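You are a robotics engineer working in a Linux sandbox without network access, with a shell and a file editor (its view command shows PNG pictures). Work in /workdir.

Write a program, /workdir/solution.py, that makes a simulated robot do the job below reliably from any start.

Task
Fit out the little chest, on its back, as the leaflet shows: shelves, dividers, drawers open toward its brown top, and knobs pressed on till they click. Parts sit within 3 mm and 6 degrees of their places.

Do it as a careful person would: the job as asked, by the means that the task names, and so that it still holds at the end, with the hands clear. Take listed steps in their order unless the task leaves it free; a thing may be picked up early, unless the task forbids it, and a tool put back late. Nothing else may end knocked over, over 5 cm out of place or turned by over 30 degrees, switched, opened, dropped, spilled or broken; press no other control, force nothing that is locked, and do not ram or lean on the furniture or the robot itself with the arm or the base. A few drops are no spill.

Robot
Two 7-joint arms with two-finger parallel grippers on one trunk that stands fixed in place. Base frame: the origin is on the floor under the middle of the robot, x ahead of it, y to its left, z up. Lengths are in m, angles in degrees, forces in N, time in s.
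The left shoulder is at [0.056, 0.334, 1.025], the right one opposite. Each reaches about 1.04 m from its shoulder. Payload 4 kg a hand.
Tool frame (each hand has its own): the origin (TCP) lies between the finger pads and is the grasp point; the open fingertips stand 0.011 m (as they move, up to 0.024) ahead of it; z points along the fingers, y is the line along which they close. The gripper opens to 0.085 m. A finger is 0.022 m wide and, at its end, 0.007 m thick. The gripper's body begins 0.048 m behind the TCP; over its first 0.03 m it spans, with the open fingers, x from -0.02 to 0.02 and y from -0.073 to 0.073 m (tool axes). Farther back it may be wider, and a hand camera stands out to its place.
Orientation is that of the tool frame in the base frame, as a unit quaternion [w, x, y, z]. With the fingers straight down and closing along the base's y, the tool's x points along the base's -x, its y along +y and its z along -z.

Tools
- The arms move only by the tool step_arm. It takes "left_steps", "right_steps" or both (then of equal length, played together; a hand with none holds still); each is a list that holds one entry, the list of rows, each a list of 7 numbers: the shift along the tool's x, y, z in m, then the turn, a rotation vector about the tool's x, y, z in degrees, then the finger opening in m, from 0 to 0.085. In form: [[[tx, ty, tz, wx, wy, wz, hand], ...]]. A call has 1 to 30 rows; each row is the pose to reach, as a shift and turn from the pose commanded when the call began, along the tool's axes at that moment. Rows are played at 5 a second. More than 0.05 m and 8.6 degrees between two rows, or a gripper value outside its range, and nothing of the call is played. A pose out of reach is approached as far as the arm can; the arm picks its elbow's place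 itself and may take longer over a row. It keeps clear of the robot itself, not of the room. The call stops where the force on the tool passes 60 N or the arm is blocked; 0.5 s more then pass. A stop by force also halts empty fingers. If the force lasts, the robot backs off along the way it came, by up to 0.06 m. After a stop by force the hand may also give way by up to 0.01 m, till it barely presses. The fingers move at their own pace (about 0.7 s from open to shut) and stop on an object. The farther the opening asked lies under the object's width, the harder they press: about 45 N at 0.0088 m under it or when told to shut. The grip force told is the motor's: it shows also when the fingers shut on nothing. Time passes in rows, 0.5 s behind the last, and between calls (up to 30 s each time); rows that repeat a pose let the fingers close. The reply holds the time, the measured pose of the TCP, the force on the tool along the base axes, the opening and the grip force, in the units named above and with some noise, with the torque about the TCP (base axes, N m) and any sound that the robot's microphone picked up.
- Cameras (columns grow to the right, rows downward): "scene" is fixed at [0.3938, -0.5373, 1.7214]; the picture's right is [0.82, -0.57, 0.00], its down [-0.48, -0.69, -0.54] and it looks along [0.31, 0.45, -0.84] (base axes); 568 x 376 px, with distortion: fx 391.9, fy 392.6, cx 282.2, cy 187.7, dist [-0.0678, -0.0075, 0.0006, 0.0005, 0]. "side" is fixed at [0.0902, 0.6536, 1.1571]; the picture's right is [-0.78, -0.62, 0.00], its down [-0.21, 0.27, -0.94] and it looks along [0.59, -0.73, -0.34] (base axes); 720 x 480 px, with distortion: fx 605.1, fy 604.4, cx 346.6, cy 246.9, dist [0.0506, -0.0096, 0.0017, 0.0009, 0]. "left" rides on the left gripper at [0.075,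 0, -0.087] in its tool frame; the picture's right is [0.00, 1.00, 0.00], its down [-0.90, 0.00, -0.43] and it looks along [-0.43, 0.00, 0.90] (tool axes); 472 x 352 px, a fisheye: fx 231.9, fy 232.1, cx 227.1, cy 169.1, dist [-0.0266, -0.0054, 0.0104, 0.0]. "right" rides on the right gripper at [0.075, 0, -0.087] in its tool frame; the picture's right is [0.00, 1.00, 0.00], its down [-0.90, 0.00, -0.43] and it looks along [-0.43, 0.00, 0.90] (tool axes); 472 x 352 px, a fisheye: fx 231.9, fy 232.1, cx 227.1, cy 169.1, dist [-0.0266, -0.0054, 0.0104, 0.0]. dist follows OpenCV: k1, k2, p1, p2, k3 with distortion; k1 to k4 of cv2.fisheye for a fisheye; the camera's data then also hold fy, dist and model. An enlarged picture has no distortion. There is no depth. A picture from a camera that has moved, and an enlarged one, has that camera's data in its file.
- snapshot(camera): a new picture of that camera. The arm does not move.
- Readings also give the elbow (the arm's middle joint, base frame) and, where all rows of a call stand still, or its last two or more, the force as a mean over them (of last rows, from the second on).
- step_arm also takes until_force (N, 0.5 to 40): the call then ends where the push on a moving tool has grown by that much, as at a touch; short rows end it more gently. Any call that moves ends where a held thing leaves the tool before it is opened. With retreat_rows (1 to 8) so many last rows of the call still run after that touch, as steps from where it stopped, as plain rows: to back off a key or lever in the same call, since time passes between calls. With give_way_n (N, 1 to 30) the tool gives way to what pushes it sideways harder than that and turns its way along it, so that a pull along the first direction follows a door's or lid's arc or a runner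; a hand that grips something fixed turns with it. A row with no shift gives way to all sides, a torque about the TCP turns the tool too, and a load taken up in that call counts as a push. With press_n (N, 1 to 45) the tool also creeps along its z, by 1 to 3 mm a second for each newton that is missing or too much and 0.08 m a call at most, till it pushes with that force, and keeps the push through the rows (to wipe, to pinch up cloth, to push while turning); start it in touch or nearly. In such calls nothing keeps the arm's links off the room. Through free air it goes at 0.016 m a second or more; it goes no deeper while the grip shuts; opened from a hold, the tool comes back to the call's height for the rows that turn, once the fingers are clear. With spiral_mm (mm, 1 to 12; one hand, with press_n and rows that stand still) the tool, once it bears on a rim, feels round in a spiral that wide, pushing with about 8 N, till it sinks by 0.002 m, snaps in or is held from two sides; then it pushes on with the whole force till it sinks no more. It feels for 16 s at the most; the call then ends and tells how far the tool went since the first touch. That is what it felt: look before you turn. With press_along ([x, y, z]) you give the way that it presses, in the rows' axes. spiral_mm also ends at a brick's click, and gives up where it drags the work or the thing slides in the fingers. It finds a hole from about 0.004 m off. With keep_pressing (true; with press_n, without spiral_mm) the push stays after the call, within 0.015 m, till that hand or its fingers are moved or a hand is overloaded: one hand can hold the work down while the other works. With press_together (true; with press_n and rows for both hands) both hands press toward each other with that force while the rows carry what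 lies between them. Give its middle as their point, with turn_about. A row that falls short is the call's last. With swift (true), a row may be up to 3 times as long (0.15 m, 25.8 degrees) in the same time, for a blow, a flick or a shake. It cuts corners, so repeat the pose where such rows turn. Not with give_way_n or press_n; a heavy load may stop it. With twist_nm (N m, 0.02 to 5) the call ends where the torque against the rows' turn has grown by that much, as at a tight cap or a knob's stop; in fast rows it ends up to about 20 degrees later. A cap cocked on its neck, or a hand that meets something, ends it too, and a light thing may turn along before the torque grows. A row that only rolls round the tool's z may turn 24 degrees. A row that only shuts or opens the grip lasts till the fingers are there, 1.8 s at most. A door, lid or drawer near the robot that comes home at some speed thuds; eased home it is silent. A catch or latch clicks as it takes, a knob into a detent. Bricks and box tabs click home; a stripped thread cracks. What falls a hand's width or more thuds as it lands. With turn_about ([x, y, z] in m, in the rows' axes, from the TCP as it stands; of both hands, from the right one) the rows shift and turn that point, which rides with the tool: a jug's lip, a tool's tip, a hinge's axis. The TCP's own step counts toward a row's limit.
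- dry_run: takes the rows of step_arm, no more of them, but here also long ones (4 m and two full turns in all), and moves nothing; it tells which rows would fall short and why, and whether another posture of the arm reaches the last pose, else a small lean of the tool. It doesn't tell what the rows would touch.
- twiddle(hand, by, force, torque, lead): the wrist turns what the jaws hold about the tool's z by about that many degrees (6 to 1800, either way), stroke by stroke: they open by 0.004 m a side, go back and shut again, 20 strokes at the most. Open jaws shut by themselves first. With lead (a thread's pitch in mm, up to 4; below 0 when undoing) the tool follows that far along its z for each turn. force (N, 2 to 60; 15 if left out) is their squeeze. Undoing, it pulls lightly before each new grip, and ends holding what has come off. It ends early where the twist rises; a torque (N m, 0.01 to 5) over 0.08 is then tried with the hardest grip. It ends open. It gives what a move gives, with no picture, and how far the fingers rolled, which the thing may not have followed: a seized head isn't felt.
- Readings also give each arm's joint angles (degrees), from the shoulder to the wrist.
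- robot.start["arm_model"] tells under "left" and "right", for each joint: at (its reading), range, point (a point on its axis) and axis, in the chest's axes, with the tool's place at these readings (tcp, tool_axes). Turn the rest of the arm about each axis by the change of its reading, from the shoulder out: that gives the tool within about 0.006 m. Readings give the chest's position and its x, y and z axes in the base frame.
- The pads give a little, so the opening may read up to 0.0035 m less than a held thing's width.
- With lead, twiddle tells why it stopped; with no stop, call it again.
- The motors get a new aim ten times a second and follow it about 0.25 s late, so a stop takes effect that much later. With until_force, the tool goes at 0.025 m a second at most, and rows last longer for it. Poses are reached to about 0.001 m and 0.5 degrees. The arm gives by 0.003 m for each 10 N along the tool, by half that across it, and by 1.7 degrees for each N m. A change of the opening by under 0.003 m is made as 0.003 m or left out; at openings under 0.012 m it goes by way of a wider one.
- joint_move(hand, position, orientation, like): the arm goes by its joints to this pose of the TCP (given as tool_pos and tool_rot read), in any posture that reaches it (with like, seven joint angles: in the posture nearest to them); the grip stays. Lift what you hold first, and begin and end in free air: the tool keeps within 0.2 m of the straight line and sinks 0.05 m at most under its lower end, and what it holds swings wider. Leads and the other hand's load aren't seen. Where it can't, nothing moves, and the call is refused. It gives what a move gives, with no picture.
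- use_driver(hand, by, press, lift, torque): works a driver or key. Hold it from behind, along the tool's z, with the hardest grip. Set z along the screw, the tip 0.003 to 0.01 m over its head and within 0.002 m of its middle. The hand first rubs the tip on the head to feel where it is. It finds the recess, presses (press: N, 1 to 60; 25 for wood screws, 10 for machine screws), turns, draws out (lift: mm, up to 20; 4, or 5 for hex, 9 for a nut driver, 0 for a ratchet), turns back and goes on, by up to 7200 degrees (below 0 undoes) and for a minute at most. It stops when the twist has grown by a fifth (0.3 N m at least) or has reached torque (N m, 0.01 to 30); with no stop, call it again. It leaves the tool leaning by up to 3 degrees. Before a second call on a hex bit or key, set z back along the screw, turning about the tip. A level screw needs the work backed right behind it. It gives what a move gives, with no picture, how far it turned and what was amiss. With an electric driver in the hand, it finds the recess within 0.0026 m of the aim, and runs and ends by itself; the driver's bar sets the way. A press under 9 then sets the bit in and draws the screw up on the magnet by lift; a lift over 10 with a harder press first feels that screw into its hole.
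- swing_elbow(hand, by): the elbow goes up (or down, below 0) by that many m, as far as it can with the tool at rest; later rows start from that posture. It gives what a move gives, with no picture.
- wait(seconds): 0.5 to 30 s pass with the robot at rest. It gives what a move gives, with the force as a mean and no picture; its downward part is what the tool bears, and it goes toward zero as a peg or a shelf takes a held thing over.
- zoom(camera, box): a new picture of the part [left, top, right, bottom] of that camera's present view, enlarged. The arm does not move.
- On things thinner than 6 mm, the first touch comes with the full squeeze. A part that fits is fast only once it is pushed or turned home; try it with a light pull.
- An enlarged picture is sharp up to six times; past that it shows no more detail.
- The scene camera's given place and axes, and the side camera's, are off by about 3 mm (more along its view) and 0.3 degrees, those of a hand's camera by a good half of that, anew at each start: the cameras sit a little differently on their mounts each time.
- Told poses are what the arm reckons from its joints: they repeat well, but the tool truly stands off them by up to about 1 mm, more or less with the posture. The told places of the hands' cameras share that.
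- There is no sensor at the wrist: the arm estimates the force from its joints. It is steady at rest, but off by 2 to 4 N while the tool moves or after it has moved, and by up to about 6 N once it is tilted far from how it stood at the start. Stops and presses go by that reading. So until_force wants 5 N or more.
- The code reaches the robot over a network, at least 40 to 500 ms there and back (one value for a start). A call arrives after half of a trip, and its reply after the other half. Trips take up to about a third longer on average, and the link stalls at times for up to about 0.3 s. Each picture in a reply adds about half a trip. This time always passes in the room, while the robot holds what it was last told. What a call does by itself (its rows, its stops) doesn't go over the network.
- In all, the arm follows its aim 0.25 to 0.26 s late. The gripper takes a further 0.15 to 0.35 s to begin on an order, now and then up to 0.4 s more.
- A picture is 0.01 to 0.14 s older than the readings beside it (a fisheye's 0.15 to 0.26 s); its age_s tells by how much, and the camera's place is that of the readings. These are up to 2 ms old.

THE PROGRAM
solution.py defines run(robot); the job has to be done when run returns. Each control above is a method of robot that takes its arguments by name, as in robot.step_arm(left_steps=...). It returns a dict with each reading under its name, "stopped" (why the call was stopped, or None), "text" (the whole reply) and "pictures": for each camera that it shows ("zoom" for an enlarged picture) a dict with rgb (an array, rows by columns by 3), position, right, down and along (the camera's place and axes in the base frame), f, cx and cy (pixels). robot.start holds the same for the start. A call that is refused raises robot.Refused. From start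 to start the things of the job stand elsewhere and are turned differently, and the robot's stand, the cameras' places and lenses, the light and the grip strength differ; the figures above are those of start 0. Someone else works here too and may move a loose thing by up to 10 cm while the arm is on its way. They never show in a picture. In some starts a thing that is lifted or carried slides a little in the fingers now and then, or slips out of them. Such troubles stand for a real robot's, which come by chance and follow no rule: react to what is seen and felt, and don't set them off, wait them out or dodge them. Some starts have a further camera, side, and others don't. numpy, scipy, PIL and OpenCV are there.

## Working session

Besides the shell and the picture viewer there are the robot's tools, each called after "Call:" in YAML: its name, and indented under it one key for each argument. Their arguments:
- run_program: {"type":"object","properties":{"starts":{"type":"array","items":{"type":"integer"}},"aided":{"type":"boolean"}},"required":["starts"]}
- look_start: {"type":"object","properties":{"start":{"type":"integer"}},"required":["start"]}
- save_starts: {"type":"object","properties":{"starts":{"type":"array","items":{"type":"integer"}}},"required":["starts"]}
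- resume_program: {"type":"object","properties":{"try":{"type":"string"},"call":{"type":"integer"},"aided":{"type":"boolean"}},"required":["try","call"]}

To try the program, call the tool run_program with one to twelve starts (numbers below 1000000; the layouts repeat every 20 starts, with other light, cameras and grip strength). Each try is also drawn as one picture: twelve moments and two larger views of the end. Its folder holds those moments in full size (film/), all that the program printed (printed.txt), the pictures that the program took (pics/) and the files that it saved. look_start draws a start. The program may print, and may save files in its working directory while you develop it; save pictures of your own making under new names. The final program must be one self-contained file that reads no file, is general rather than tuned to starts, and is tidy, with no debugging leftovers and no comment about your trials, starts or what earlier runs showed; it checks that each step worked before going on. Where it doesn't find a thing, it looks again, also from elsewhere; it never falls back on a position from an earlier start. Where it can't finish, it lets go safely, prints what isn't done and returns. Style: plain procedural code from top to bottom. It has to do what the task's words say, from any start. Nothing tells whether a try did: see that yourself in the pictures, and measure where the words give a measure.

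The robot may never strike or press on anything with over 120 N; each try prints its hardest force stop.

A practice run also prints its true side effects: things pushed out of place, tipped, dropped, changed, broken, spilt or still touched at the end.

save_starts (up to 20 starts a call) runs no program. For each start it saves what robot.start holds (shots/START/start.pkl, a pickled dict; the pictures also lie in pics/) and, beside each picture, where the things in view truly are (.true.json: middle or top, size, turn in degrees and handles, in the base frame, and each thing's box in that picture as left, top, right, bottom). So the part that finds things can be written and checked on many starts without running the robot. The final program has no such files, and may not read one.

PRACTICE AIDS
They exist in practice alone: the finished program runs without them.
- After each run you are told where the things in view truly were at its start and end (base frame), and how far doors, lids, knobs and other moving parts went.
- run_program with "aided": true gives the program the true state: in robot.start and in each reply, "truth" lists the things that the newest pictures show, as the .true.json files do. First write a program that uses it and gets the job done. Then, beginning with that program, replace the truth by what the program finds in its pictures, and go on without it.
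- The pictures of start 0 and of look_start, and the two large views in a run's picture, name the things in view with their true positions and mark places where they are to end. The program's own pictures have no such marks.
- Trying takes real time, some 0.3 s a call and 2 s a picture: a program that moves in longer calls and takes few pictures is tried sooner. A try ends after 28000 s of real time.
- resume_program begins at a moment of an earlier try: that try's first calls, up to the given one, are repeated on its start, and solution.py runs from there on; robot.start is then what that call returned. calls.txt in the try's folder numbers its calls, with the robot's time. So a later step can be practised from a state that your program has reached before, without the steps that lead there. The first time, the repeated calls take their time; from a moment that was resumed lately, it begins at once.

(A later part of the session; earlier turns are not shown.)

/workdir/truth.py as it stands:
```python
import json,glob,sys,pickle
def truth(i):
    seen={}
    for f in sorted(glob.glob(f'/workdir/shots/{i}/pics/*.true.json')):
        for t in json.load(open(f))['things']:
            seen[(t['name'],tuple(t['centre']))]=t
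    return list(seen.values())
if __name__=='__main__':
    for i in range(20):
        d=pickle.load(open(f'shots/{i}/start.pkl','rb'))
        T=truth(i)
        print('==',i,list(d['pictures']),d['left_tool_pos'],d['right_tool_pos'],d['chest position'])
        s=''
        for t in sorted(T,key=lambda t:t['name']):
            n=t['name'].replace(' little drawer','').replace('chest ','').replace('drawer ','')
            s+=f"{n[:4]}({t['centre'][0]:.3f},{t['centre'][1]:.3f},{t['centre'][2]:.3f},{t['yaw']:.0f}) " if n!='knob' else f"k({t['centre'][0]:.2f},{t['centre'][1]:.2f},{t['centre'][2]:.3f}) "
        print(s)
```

```bash
cd /workdir; python3 -c "
from truth import truth
for i in range(20):
    for t in truth(i):
        if t['tilt']!=0 or ('drawer' in t['name'] and 'knob' not in t['name'] and abs(t['size'][2]-0.068)>0.0015) or set(t)-{'name','centre','size','yaw','tilt','foot_top_z','box'}: print(i,{k:v for k,v in t.items() if k!='box'})
"
python3 -c "
import cv2, numpy as np
ims=[cv2.imread(f'shots/{i}/pics/000_scene.png') for i in range(8,20)]
cv2.imwrite('v/sc8.png',np.vstack([np.hstack(ims[k:k+3]) for k in range(0,12,3)]))
"
```

```text
1 {'name': 'purple little drawer', 'centre': [0.873, -0.268, 0.801], 'size': [0.159, 0.042, 0.068], 'yaw': 50.0, 'tilt': 6, 'foot_top_z': [0.76, 0.842]}
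2 {'name': 'purple little drawer', 'centre': [0.828, -0.199, 0.799], 'size': [0.159, 0.042, 0.068], 'yaw': -82.0, 'tilt': 10, 'foot_top_z': [0.76, 0.838]}
4 {'name': 'purple little drawer', 'centre': [0.866, -0.146, 0.802], 'size': [0.159, 0.042, 0.068], 'yaw': 180.0, 'tilt': 6, 'foot_top_z': [0.76, 0.843]}
5 {'name': 'green little drawer', 'centre': [0.586, -0.438, 0.781], 'size': [0.077, 0.042, 0.068], 'yaw': 5.0, 'tilt': 90, 'foot_top_z': [0.76, 0.802]}
7 {'name': 'green little drawer', 'centre': [0.697, -0.328, 0.802], 'size': [0.077, 0.042, 0.068], 'yaw': -49.0, 'tilt': 13, 'foot_top_z': [0.76, 0.845]}
7 {'name': 'purple little drawer', 'centre': [0.915, -0.055, 0.799], 'size': [0.159, 0.042, 0.068], 'yaw': -175.0, 'tilt': 4, 'foot_top_z': [0.76, 0.838]}
8 {'name': 'purple little drawer', 'centre': [0.826, -0.141, 0.801], 'size': [0.159, 0.042, 0.068], 'yaw': 169.0, 'tilt': 5, 'foot_top_z': [0.76, 0.842]}
9 {'name': 'purple little drawer', 'centre': [0.862, -0.318, 0.802], 'size': [0.159, 0.042, 0.068], 'yaw': 139.0, 'tilt': 6, 'foot_top_z': [0.76, 0.844]}
10 {'name': 'red little drawer', 'centre': [0.693, -0.426, 0.781], 'size': [0.049, 0.042, 0.068], 'yaw': 37.0, 'tilt': 90, 'foot_top_z': [0.76, 0.802]}
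10 {'name': 'purple little drawer', 'centre': [0.821, -0.165, 0.801], 'size': [0.159, 0.042, 0.068], 'yaw': 19.0, 'tilt': 5, 'foot_top_z': [0.76, 0.843]}
11 {'name': 'red little drawer', 'centre': [0.623, -0.389, 0.8], 'size': [0.049, 0.042, 0.068], 'yaw': 103.0, 'tilt': 19, 'foot_top_z': [0.759, 0.84]}
11 {'name': 'purple little drawer', 'centre': [0.857, -0.142, 0.802], 'size': [0.159, 0.042, 0.068], 'yaw': 156.0, 'tilt': 6, 'foot_top_z': [0.76, 0.845]}
12 {'name': 'drawer knob', 'centre': [0.699, -0.43, 0.769], 'size': [0.018, 0.018, 0.018], 'yaw': 8.0, 'tilt': 90, 'foot_top_z': [0.759, 0.779]}
13 {'name': 'purple little drawer', 'centre': [0.79, -0.279, 0.8], 'size': [0.159, 0.042, 0.068], 'yaw': -172.0, 'tilt': 4, 'foot_top_z': [0.76, 0.84]}
15 {'name': 'purple little drawer', 'centre': [0.853, -0.25, 0.799], 'size': [0.159, 0.042, 0.068], 'yaw': -139.0, 'tilt': 4, 'foot_top_z': [0.76, 0.839]}
16 {'name': 'red little drawer', 'centre': [0.57, -0.585, 0.781], 'size': [0.049, 0.042, 0.068], 'yaw': -14.0, 'tilt': 90, 'foot_top_z': [0.76, 0.802]}
18 {'name': 'green little drawer', 'centre': [0.65, -0.443, 0.8], 'size': [0.077, 0.042, 0.068], 'yaw': 125.0, 'tilt': 9, 'foot_top_z': [0.76, 0.84]}
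19 {'name': 'purple little drawer', 'centre': [0.869, -0.307, 0.801], 'size': [0.159, 0.042, 0.068], 'yaw': 26.0, 'tilt': 5, 'foot_top_z': [0.76, 0.843]}
```

View /workdir/v/sc8.png

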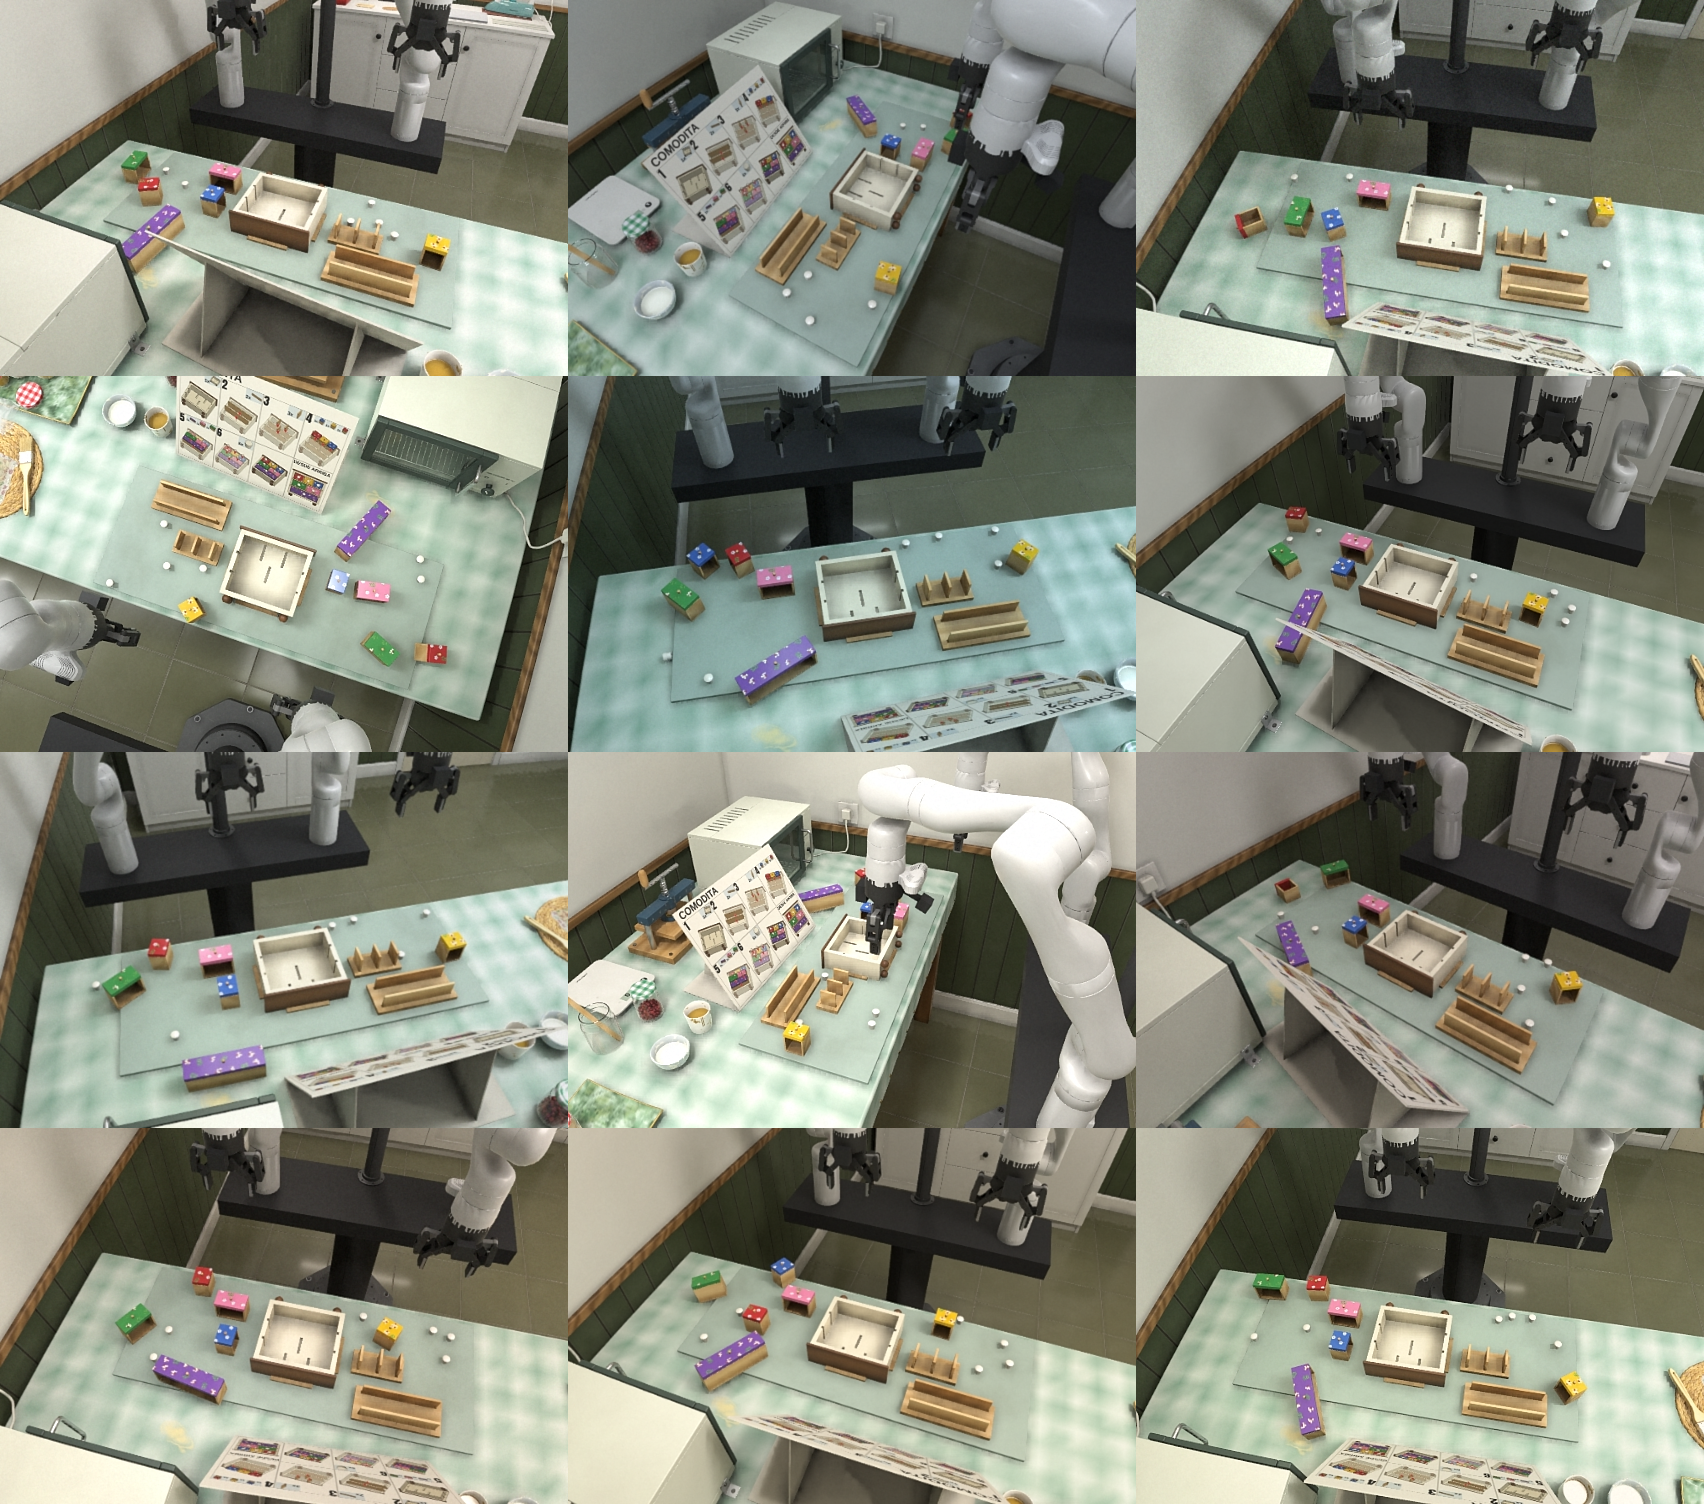

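```bash
cd /workdir; cat > solution.py <<'E'
import numpy as np
from scipy.spatial.transform import Rotation as Rot
import cv2, pickle

def pose(r, h):
    q = r[h+'_tool_rot']
    return np.array(r[h+'_tool_pos']), Rot.from_quat([q[1],q[2],q[3],q[0]]).as_matrix()

def run(robot):
    r = robot.start
    def go(h, p, R, w=0.085):
        nonlocal r
        p0, R0 = pose(r, h)
        d = R0.T @ (np.array(p)-p0); rv = Rot.from_matrix(R0.T@R).as_rotvec(degrees=True)
        n = int(max(np.linalg.norm(d)/0.04, np.linalg.norm(rv)/7))+1
        rows = [list(d*k/n)+list(rv*k/n)+[w] for k in range(1,n+1)]
        r = robot.step_arm(**{h+'_steps':[rows]})
        print(r['text']); print(list(r['pictures']))
    D = np.diag([-1.,1,-1])
    print(robot.start['text'])
    z = robot.zoom(camera='scene', box=[250,10,400,190]); print(z['text'], {k:(v if k!='rgb' else v.shape) for k,v in z['pictures']['zoom'].items()})
    go('right', [0.55,-0.3,1.07], D)
    go('left', [0.72,0.1,1.0], Rot.from_euler('y',-35,degrees=True).as_matrix()@D)
    s = robot.snapshot(camera='left'); print(s['text'])
    for box in ([60,40,236,176],[236,40,412,176],[60,130,236,270],[236,130,412,270]):
        z = robot.zoom(camera='left', box=box)
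    go('left', [0.66,0.0,0.98], D)
    s = robot.snapshot(camera='left')
    z = robot.zoom(camera='left', box=[130,20,330,200])
    go('left', [0.72,0.22,0.98], D)
    s = robot.snapshot(camera='left')
    z = robot.zoom(camera='left', box=[130,20,330,200])
    go('right', [0.70,-0.25,0.98], D)
    s = robot.snapshot(camera='right')
    z = robot.zoom(camera='right', box=[130,20,330,200])
E
```

```text
(no output)
```

Call:
run_program:
  starts: [0]

```text
start 0: the program ran to its end; ended at 14 s after 17 calls; force stops 0; side effects: none; picture: runs/002_start0/film.png
truly, at the start (base frame, m): chest shelf middle [0.765, 0.245, 0.794], turned -90.0 degrees; chest shelf middle [0.815, 0.245, 0.794], turned -90.0 degrees; chest divider middle [0.69, 0.235, 0.797], turned -90.0 degrees; chest divider middle [0.69, 0.19, 0.797], turned -90.0 degrees; chest divider middle [0.69, 0.145, 0.797], turned -90.0 degrees; red little drawer middle [0.723, -0.48, 0.794], turned 156.0 degrees; yellow little drawer middle [0.572, 0.156, 0.803], turned -87.0 degrees; blue little drawer middle [0.715, -0.17, 0.803], turned 0.0 degrees; green little drawer middle [0.689, -0.301, 0.803], turned -5.0 degrees; pink little drawer middle [0.62, -0.185, 0.803], turned -90.0 degrees; purple little drawer middle [0.934, -0.196, 0.794], turned -116.0 degrees; drawer knob middle [0.578, -0.333, 0.778], turned -101.0 degrees; drawer knob middle [0.563, -0.267, 0.778], turned -178.0 degrees; drawer knob middle [0.733, 0.299, 0.778], turned 171.0 degrees; drawer knob middle [0.675, 0.367, 0.778], turned 45.0 degrees; drawer knob middle [0.629, 0.342, 0.778], turned 25.0 degrees
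truly, at the end (base frame, m): chest shelf middle [0.765, 0.245, 0.794], turned -90.0 degrees; chest shelf middle [0.815, 0.245, 0.794], turned -90.0 degrees; chest divider middle [0.69, 0.235, 0.797], turned -90.0 degrees; chest divider middle [0.69, 0.19, 0.797], turned -90.0 degrees; chest divider middle [0.69, 0.145, 0.797], turned -90.0 degrees; red little drawer middle [0.723, -0.48, 0.794], turned 156.0 degrees; yellow little drawer middle [0.572, 0.156, 0.803], turned -87.0 degrees; blue little drawer middle [0.715, -0.17, 0.803], turned 0.0 degrees; green little drawer middle [0.689, -0.301, 0.803], turned -5.0 degrees; pink little drawer middle [0.62, -0.185, 0.803], turned -90.0 degrees; purple little drawer middle [0.934, -0.196, 0.794], turned -116.0 degrees; drawer knob middle [0.578, -0.333, 0.778], turned -101.0 degrees; drawer knob middle [0.563, -0.267, 0.778], turned -178.0 degrees; drawer knob middle [0.733, 0.299, 0.778], turned 171.0 degrees; drawer knob middle [0.675, 0.367, 0.778], turned 45.0 degrees; drawer knob middle [0.629, 0.342, 0.778], turned 25.0 degrees

left joints allow a turn about the tool's z of: [60.0, -360.0]
chest position: [-0.0001, -0.0001, 1.0248]
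chest axes: [[1.0, 0.0, 0.0], [0.0, 1.0, 0.0], [0.0, 0.0, 1.0]]
[]
taken
time: 8.2
left_tool_pos: [0.6594, 0.0003, 0.9804]
left_tool_rot: [0.001, -0.001, 1.0, 0.001]
left_force: [-0.1, 0.6, 1.4]
left_wrist_torque: [-0.09, -0.1, -0.03]
left_grip_width: 0.0853
left_grip_force: 0.0
left_joint angles: [27.0, 68.2, -55.2, 5.8, 53.7, 108.4, 147.9]
left_elbow: [0.4102, 0.1602, 1.1859]
right_tool_pos: [0.5498, -0.2999, 1.0699]
right_tool_rot: [0.0, 0.0, 1.0, 0.0]
right_force: [1.2, 0.9, 2.6]
right_wrist_torque: [-0.28, 0.27, -0.07]
right_grip_width: 0.0853
right_grip_force: 0.0
right_joint angles: [-16.5, 28.8, -35.1, 69.1, 16.1, 86.8, 164.0]
right_elbow: [0.25, -0.393, 1.3952]
left joints allow a turn about the tool's z of: [20.0, -320.0]
chest position: [-0.0001, -0.0001, 1.0248]
chest axes: [[1.0, 0.0, 0.0], [0.0, 1.0, 0.0], [0.0, 0.0, 1.0]]
[]
time: 11.2
left_tool_pos: [0.7205, 0.2179, 0.9783]
left_tool_rot: [0.0, 0.003, 1.0, 0.0]
left_force: [0.3, -0.2, 1.1]
left_wrist_torque: [0.04, -0.05, 0.04]
left_grip_width: 0.0853
left_grip_force: 0.1
left_joint angles: [1.2, 64.3, -59.2, 22.4, 52.6, 103.0, 159.5]
left_elbow: [0.437, 0.331, 1.2121]
right_tool_pos: [0.5499, -0.3, 1.0697]
right_tool_rot: [0.0, 0.0, 1.0, 0.0]
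right_force: [0.5, 0.9, 1.5]
right_wrist_torque: [-0.11, 0.32, -0.01]
right_grip_width: 0.0853
right_grip_force: 0.0
right_joint angles: [-16.5, 28.9, -35.1, 69.1, 16.1, 86.8, 164.0]
right_elbow: [0.25, -0.393, 1.3952]
left joints allow a turn about the tool's z of: [10.0, -340.0]
chest position: [-0.0001, -0.0001, 1.0248]
chest axes: [[1.0, 0.0, 0.0], [0.0, 1.0, 0.0], [0.0, 0.0, 1.0]]
[]
time: 13.3
left_tool_pos: [0.7209, 0.2174, 0.9782]
left_tool_rot: [0.0, 0.003, 1.0, 0.0]
left_force: [-1.2, 0.4, 0.2]
left_wrist_torque: [-0.07, -0.18, 0.09]
left_grip_width: 0.0853
left_grip_force: 0.0
left_joint angles: [1.3, 64.3, -59.2, 22.3, 52.6, 103.0, 159.5]
left_elbow: [0.4369, 0.33, 1.212]
right_tool_pos: [0.7002, -0.25, 0.98]
right_tool_rot: [-0.001, 0.0, 1.0, 0.0]
right_force: [0.2, 1.4, 1.3]
right_wrist_torque: [-0.27, 0.14, 0.04]
right_grip_width: 0.0853
right_grip_force: 0.0
right_joint angles: [-1.1, 54.6, -29.8, 36.2, 23.9, 93.0, 164.0]
right_elbow: [0.4009, -0.343, 1.2711]
right joints allow a turn about the tool's z of: [360.0, -10.0]
chest position: [-0.0001, -0.0001, 1.0248]
chest axes: [[1.0, 0.0, 0.0], [0.0, 1.0, 0.0], [0.0, 0.0, 1.0]]
[]
```

```bash
cd /workdir; ls runs/002_start0 runs/002_start0/pics; cat runs/002_start0/calls.txt; head -90 runs/002_start0/printed.txt | tail -72; file runs/002_start0/pics/*.png | head -30
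```

```text
runs/002_start0:
calls.txt
film
film.png
pics
printed.txt
solution.py

runs/002_start0/pics:
000_left.json
000_left.png
000_right.json
000_right.png
000_scene.json
000_scene.png
000_side.json
000_side.png
001_zoom.json
001_zoom.png
005_left.json
005_left.png
006_zoom.json
006_zoom.png
007_zoom.json
007_zoom.png
008_zoom.json
008_zoom.png
009_zoom.json
009_zoom.png
011_left.json
011_left.png
012_zoom.json
012_zoom.png
015_left.json
015_left.png
016_zoom.json
016_zoom.png
018_right.json
018_right.png
019_zoom.json
019_zoom.png
1 0.1 s zoom
2 2.0 s step_arm
3 5.2 s step_arm
4 5.3 s snapshot
5 5.5 s zoom
6 5.7 s zoom
7 6.0 s zoom
8 6.2 s zoom
9 8.2 s step_arm
10 8.3 s snapshot
11 8.5 s zoom
12 11.2 s step_arm
13 11.3 s snapshot
14 11.6 s zoom
15 13.3 s step_arm
16 13.5 s snapshot
17 13.7 s zoom
chest axes: [[1.0, -0.0002, 0.0], [0.0002, 1.0, 0.0], [0.0, 0.0, 1.0]]
2.05 times; it has an f, cx and cy of its own {'position': array([ 0.3938, -0.5373,  1.7214]), 'right': array([ 0.8201, -0.5723,  0.    ]), 'down': array([-0.4802, -0.6881, -0.5439]), 'along': array([ 0.3113,  0.446 , -0.8391]), 'f': 803.0, 'cx': 194.2, 'cy': 371.7, 'age_s': 0.095, 'rgb': (377, 568, 3)}
time: 2.0
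left_tool_pos: [0.4532, 0.2996, 1.0823]
left_tool_rot: [0.0, 0.0, 1.0, -0.002]
left_force: [-0.4, -1.6, -0.2]
left_wrist_torque: [0.25, -0.15, 0.01]
left_grip_width: 0.0853
left_grip_force: 0.1
left_joint angles: [-45.5, 32.2, -84.1, 85.3, 31.9, 90.7, 143.0]
left_elbow: [0.206, 0.494, 1.384]
right_tool_pos: [0.5498, -0.3, 1.0698]
right_tool_rot: [-0.001, 0.0, 1.0, 0.001]
right_force: [0.1, 1.3, 1.3]
right_wrist_torque: [-0.27, 0.35, 0.05]
right_grip_width: 0.0853
right_grip_force: 0.0
right_joint angles: [-16.5, 28.9, -35.1, 69.0, 16.0, 86.9, 164.0]
right_elbow: [0.25, -0.393, 1.3952]
right joints allow a turn about the tool's z of: [360.0, -40.0]
chest position: [-0.0001, -0.0001, 1.0248]
chest axes: [[1.0, 0.0, 0.0], [0.0, 1.0, 0.0], [0.0, 0.0, 1.0]]
[]
time: 5.2
left_tool_pos: [0.7206, 0.1012, 1.0005]
left_tool_rot: [0.3, -0.001, 0.954, 0.0]
left_force: [0.0, 0.5, 0.7]
left_wrist_torque: [-0.07, -0.09, 0.01]
left_grip_width: 0.0853
left_grip_force: 0.1
left_joint angles: [-2.2, 46.7, -56.2, 74.8, 70.4, 59.4, 114.6]
left_elbow: [0.3619, 0.3499, 1.3167]
right_tool_pos: [0.5498, -0.2999, 1.0699]
right_tool_rot: [0.0, 0.0, 1.0, 0.0]
right_force: [0.9, 1.4, 2.2]
right_wrist_torque: [-0.23, 0.2, 0.05]
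right_grip_width: 0.0853
right_grip_force: 0.1
right_joint angles: [-16.5, 28.8, -35.1, 69.1, 16.1, 86.8, 164.0]
right_elbow: [0.25, -0.393, 1.3952]
left joints allow a turn about the tool's z of: [60.0, -360.0]
chest position: [-0.0001, -0.0001, 1.0248]
chest axes: [[1.0, 0.0, 0.0], [0.0, 1.0, 0.0], [0.0, 0.0, 1.0]]
[]
taken
time: 8.2
left_tool_pos: [0.6594, 0.0003, 0.9804]
left_tool_rot: [0.001, -0.001, 1.0, 0.001]
left_force: [-0.1, 0.6, 1.4]
left_wrist_torque: [-0.09, -0.1, -0.03]
left_grip_width: 0.0853
left_grip_force: 0.0
left_joint angles: [27.0, 68.2, -55.2, 5.8, 53.7, 108.4, 147.9]
left_elbow: [0.4102, 0.1602, 1.1859]
right_tool_pos: [0.5498, -0.2999, 1.0699]
right_tool_rot: [0.0, 0.0, 1.0, 0.0]
right_force: [1.2, 0.9, 2.6]
right_wrist_torque: [-0.28, 0.27, -0.07]
right_grip_width: 0.0853
right_grip_force: 0.0
right_joint angles: [-16.5, 28.8, -35.1, 69.1, 16.1, 86.8, 164.0]
right_elbow: [0.25, -0.393, 1.3952]
left joints allow a turn about the tool's z of: [20.0, -320.0]
chest position: [-0.0001, -0.0001, 1.0248]
chest axes: [[1.0, 0.0, 0.0], [0.0, 1.0, 0.0], [0.0, 0.0, 1.0]]
[]
time: 11.2
left_tool_pos: [0.7205, 0.2179, 0.9783]
left_tool_rot: [0.0, 0.003, 1.0, 0.0]
left_force: [0.3, -0.2, 1.1]
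left_wrist_torque: [0.04, -0.05, 0.04]
left_grip_width: 0.0853bash: file: command not found
```

View /workdir/runs/002_start0/film.png

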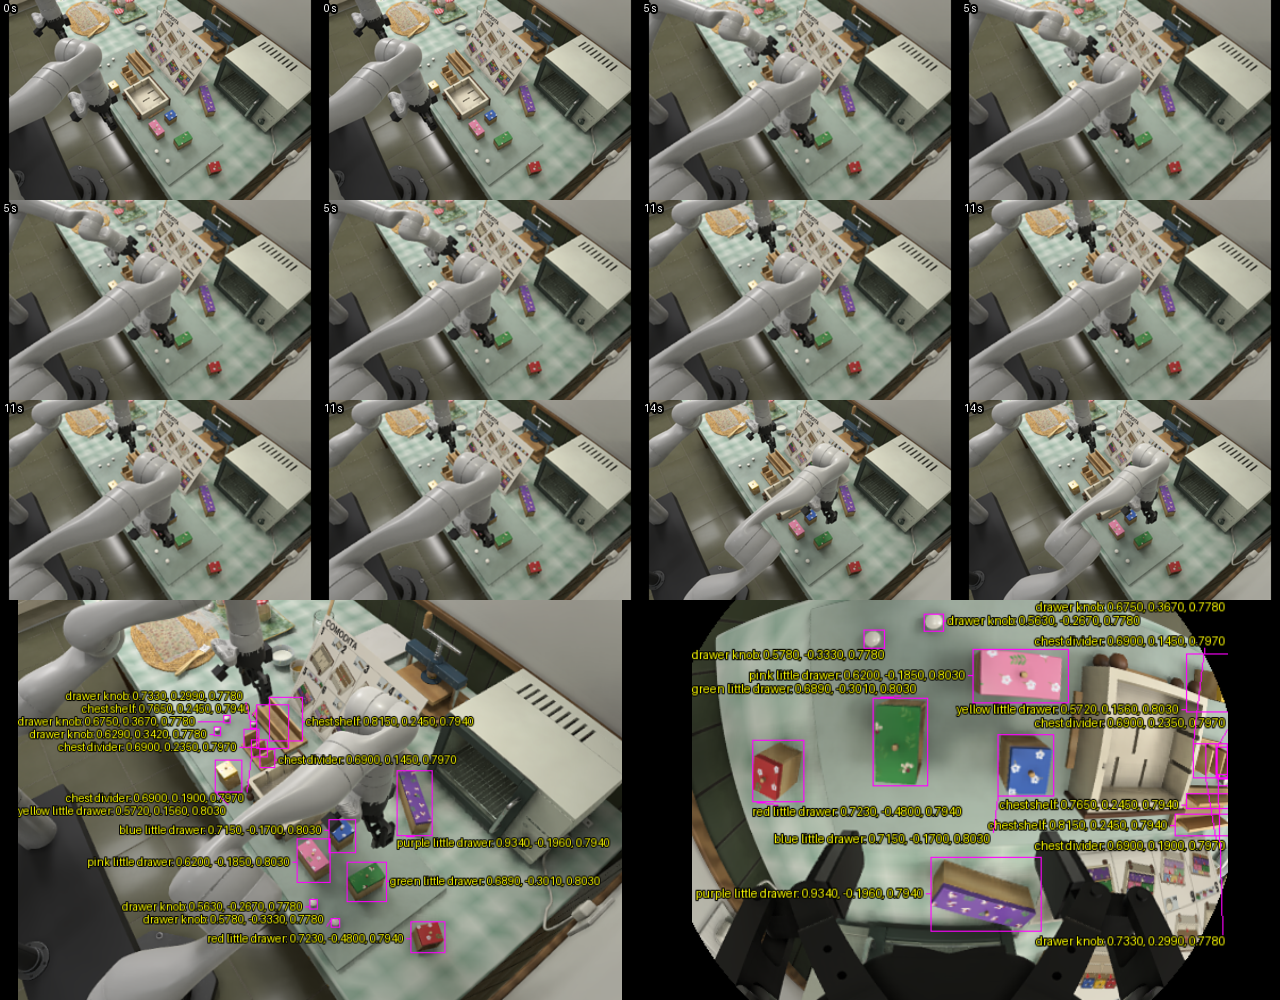

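```bash
cd /workdir; cat > mont.py <<'E'
import cv2, sys, numpy as np
def mont(files,out,cols=3,scale=1.0,label=True):
    ims=[]
    for f in files:
        im=cv2.imread(f) if isinstance(f,str) else f
        im=cv2.resize(im,None,fx=scale,fy=scale,interpolation=cv2.INTER_CUBIC)
        if label and isinstance(f,str): cv2.putText(im,f.split('/')[-1][:-4],(4,14),0,0.5,(0,255,255),1)
        ims.append(im)
    H=max(i.shape[0] for i in ims);W=max(i.shape[1] for i in ims)
    rows=(len(ims)+cols-1)//cols
    o=np.zeros((rows*H,cols*W,3),np.uint8)
    for k,i in enumerate(ims): o[k//cols*H:k//cols*H+i.shape[0],k%cols*W:k%cols*W+i.shape[1]]=i
    cv2.imwrite(out,o)
if __name__=='__main__':
    mont(sys.argv[4:],sys.argv[1],int(sys.argv[2]),float(sys.argv[3]))
E
P=runs/002_start0/pics; python3 mont.py v/a.png 2 1.7 $P/005_left.png $P/006_zoom.png $P/008_zoom.png $P/009_zoom.png;  python3 mont.py v/b.png 2 1.7 $P/011_left.png $P/012_zoom.png $P/015_left.png $P/016_zoom.png $P/018_right.png $P/019_zoom.png; cat $P/012_zoom.json $P/011_left.json
```

```text
{"position": [0.5837, -0.0007, 1.0667], "right": [-0.0011, 1.0, 0.0034], "down": [0.9021, -0.0004, 0.4314], "along": [0.4314, 0.0035, -0.9021], "f": 422.7, "cx": 227.6, "cy": 382.0, "age_s": 0.219}{"position": [0.5837, -0.0007, 1.0668], "right": [-0.0009, 1.0, 0.0027], "down": [0.9023, -0.0003, 0.4311], "along": [0.4311, 0.0028, -0.9023], "f": 231.9, "cx": 227.1, "cy": 169.1, "fy": 232.1, "dist": [-0.0266, -0.0054, 0.0104, 0.0], "model": "fisheye", "age_s": 0.219}
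```

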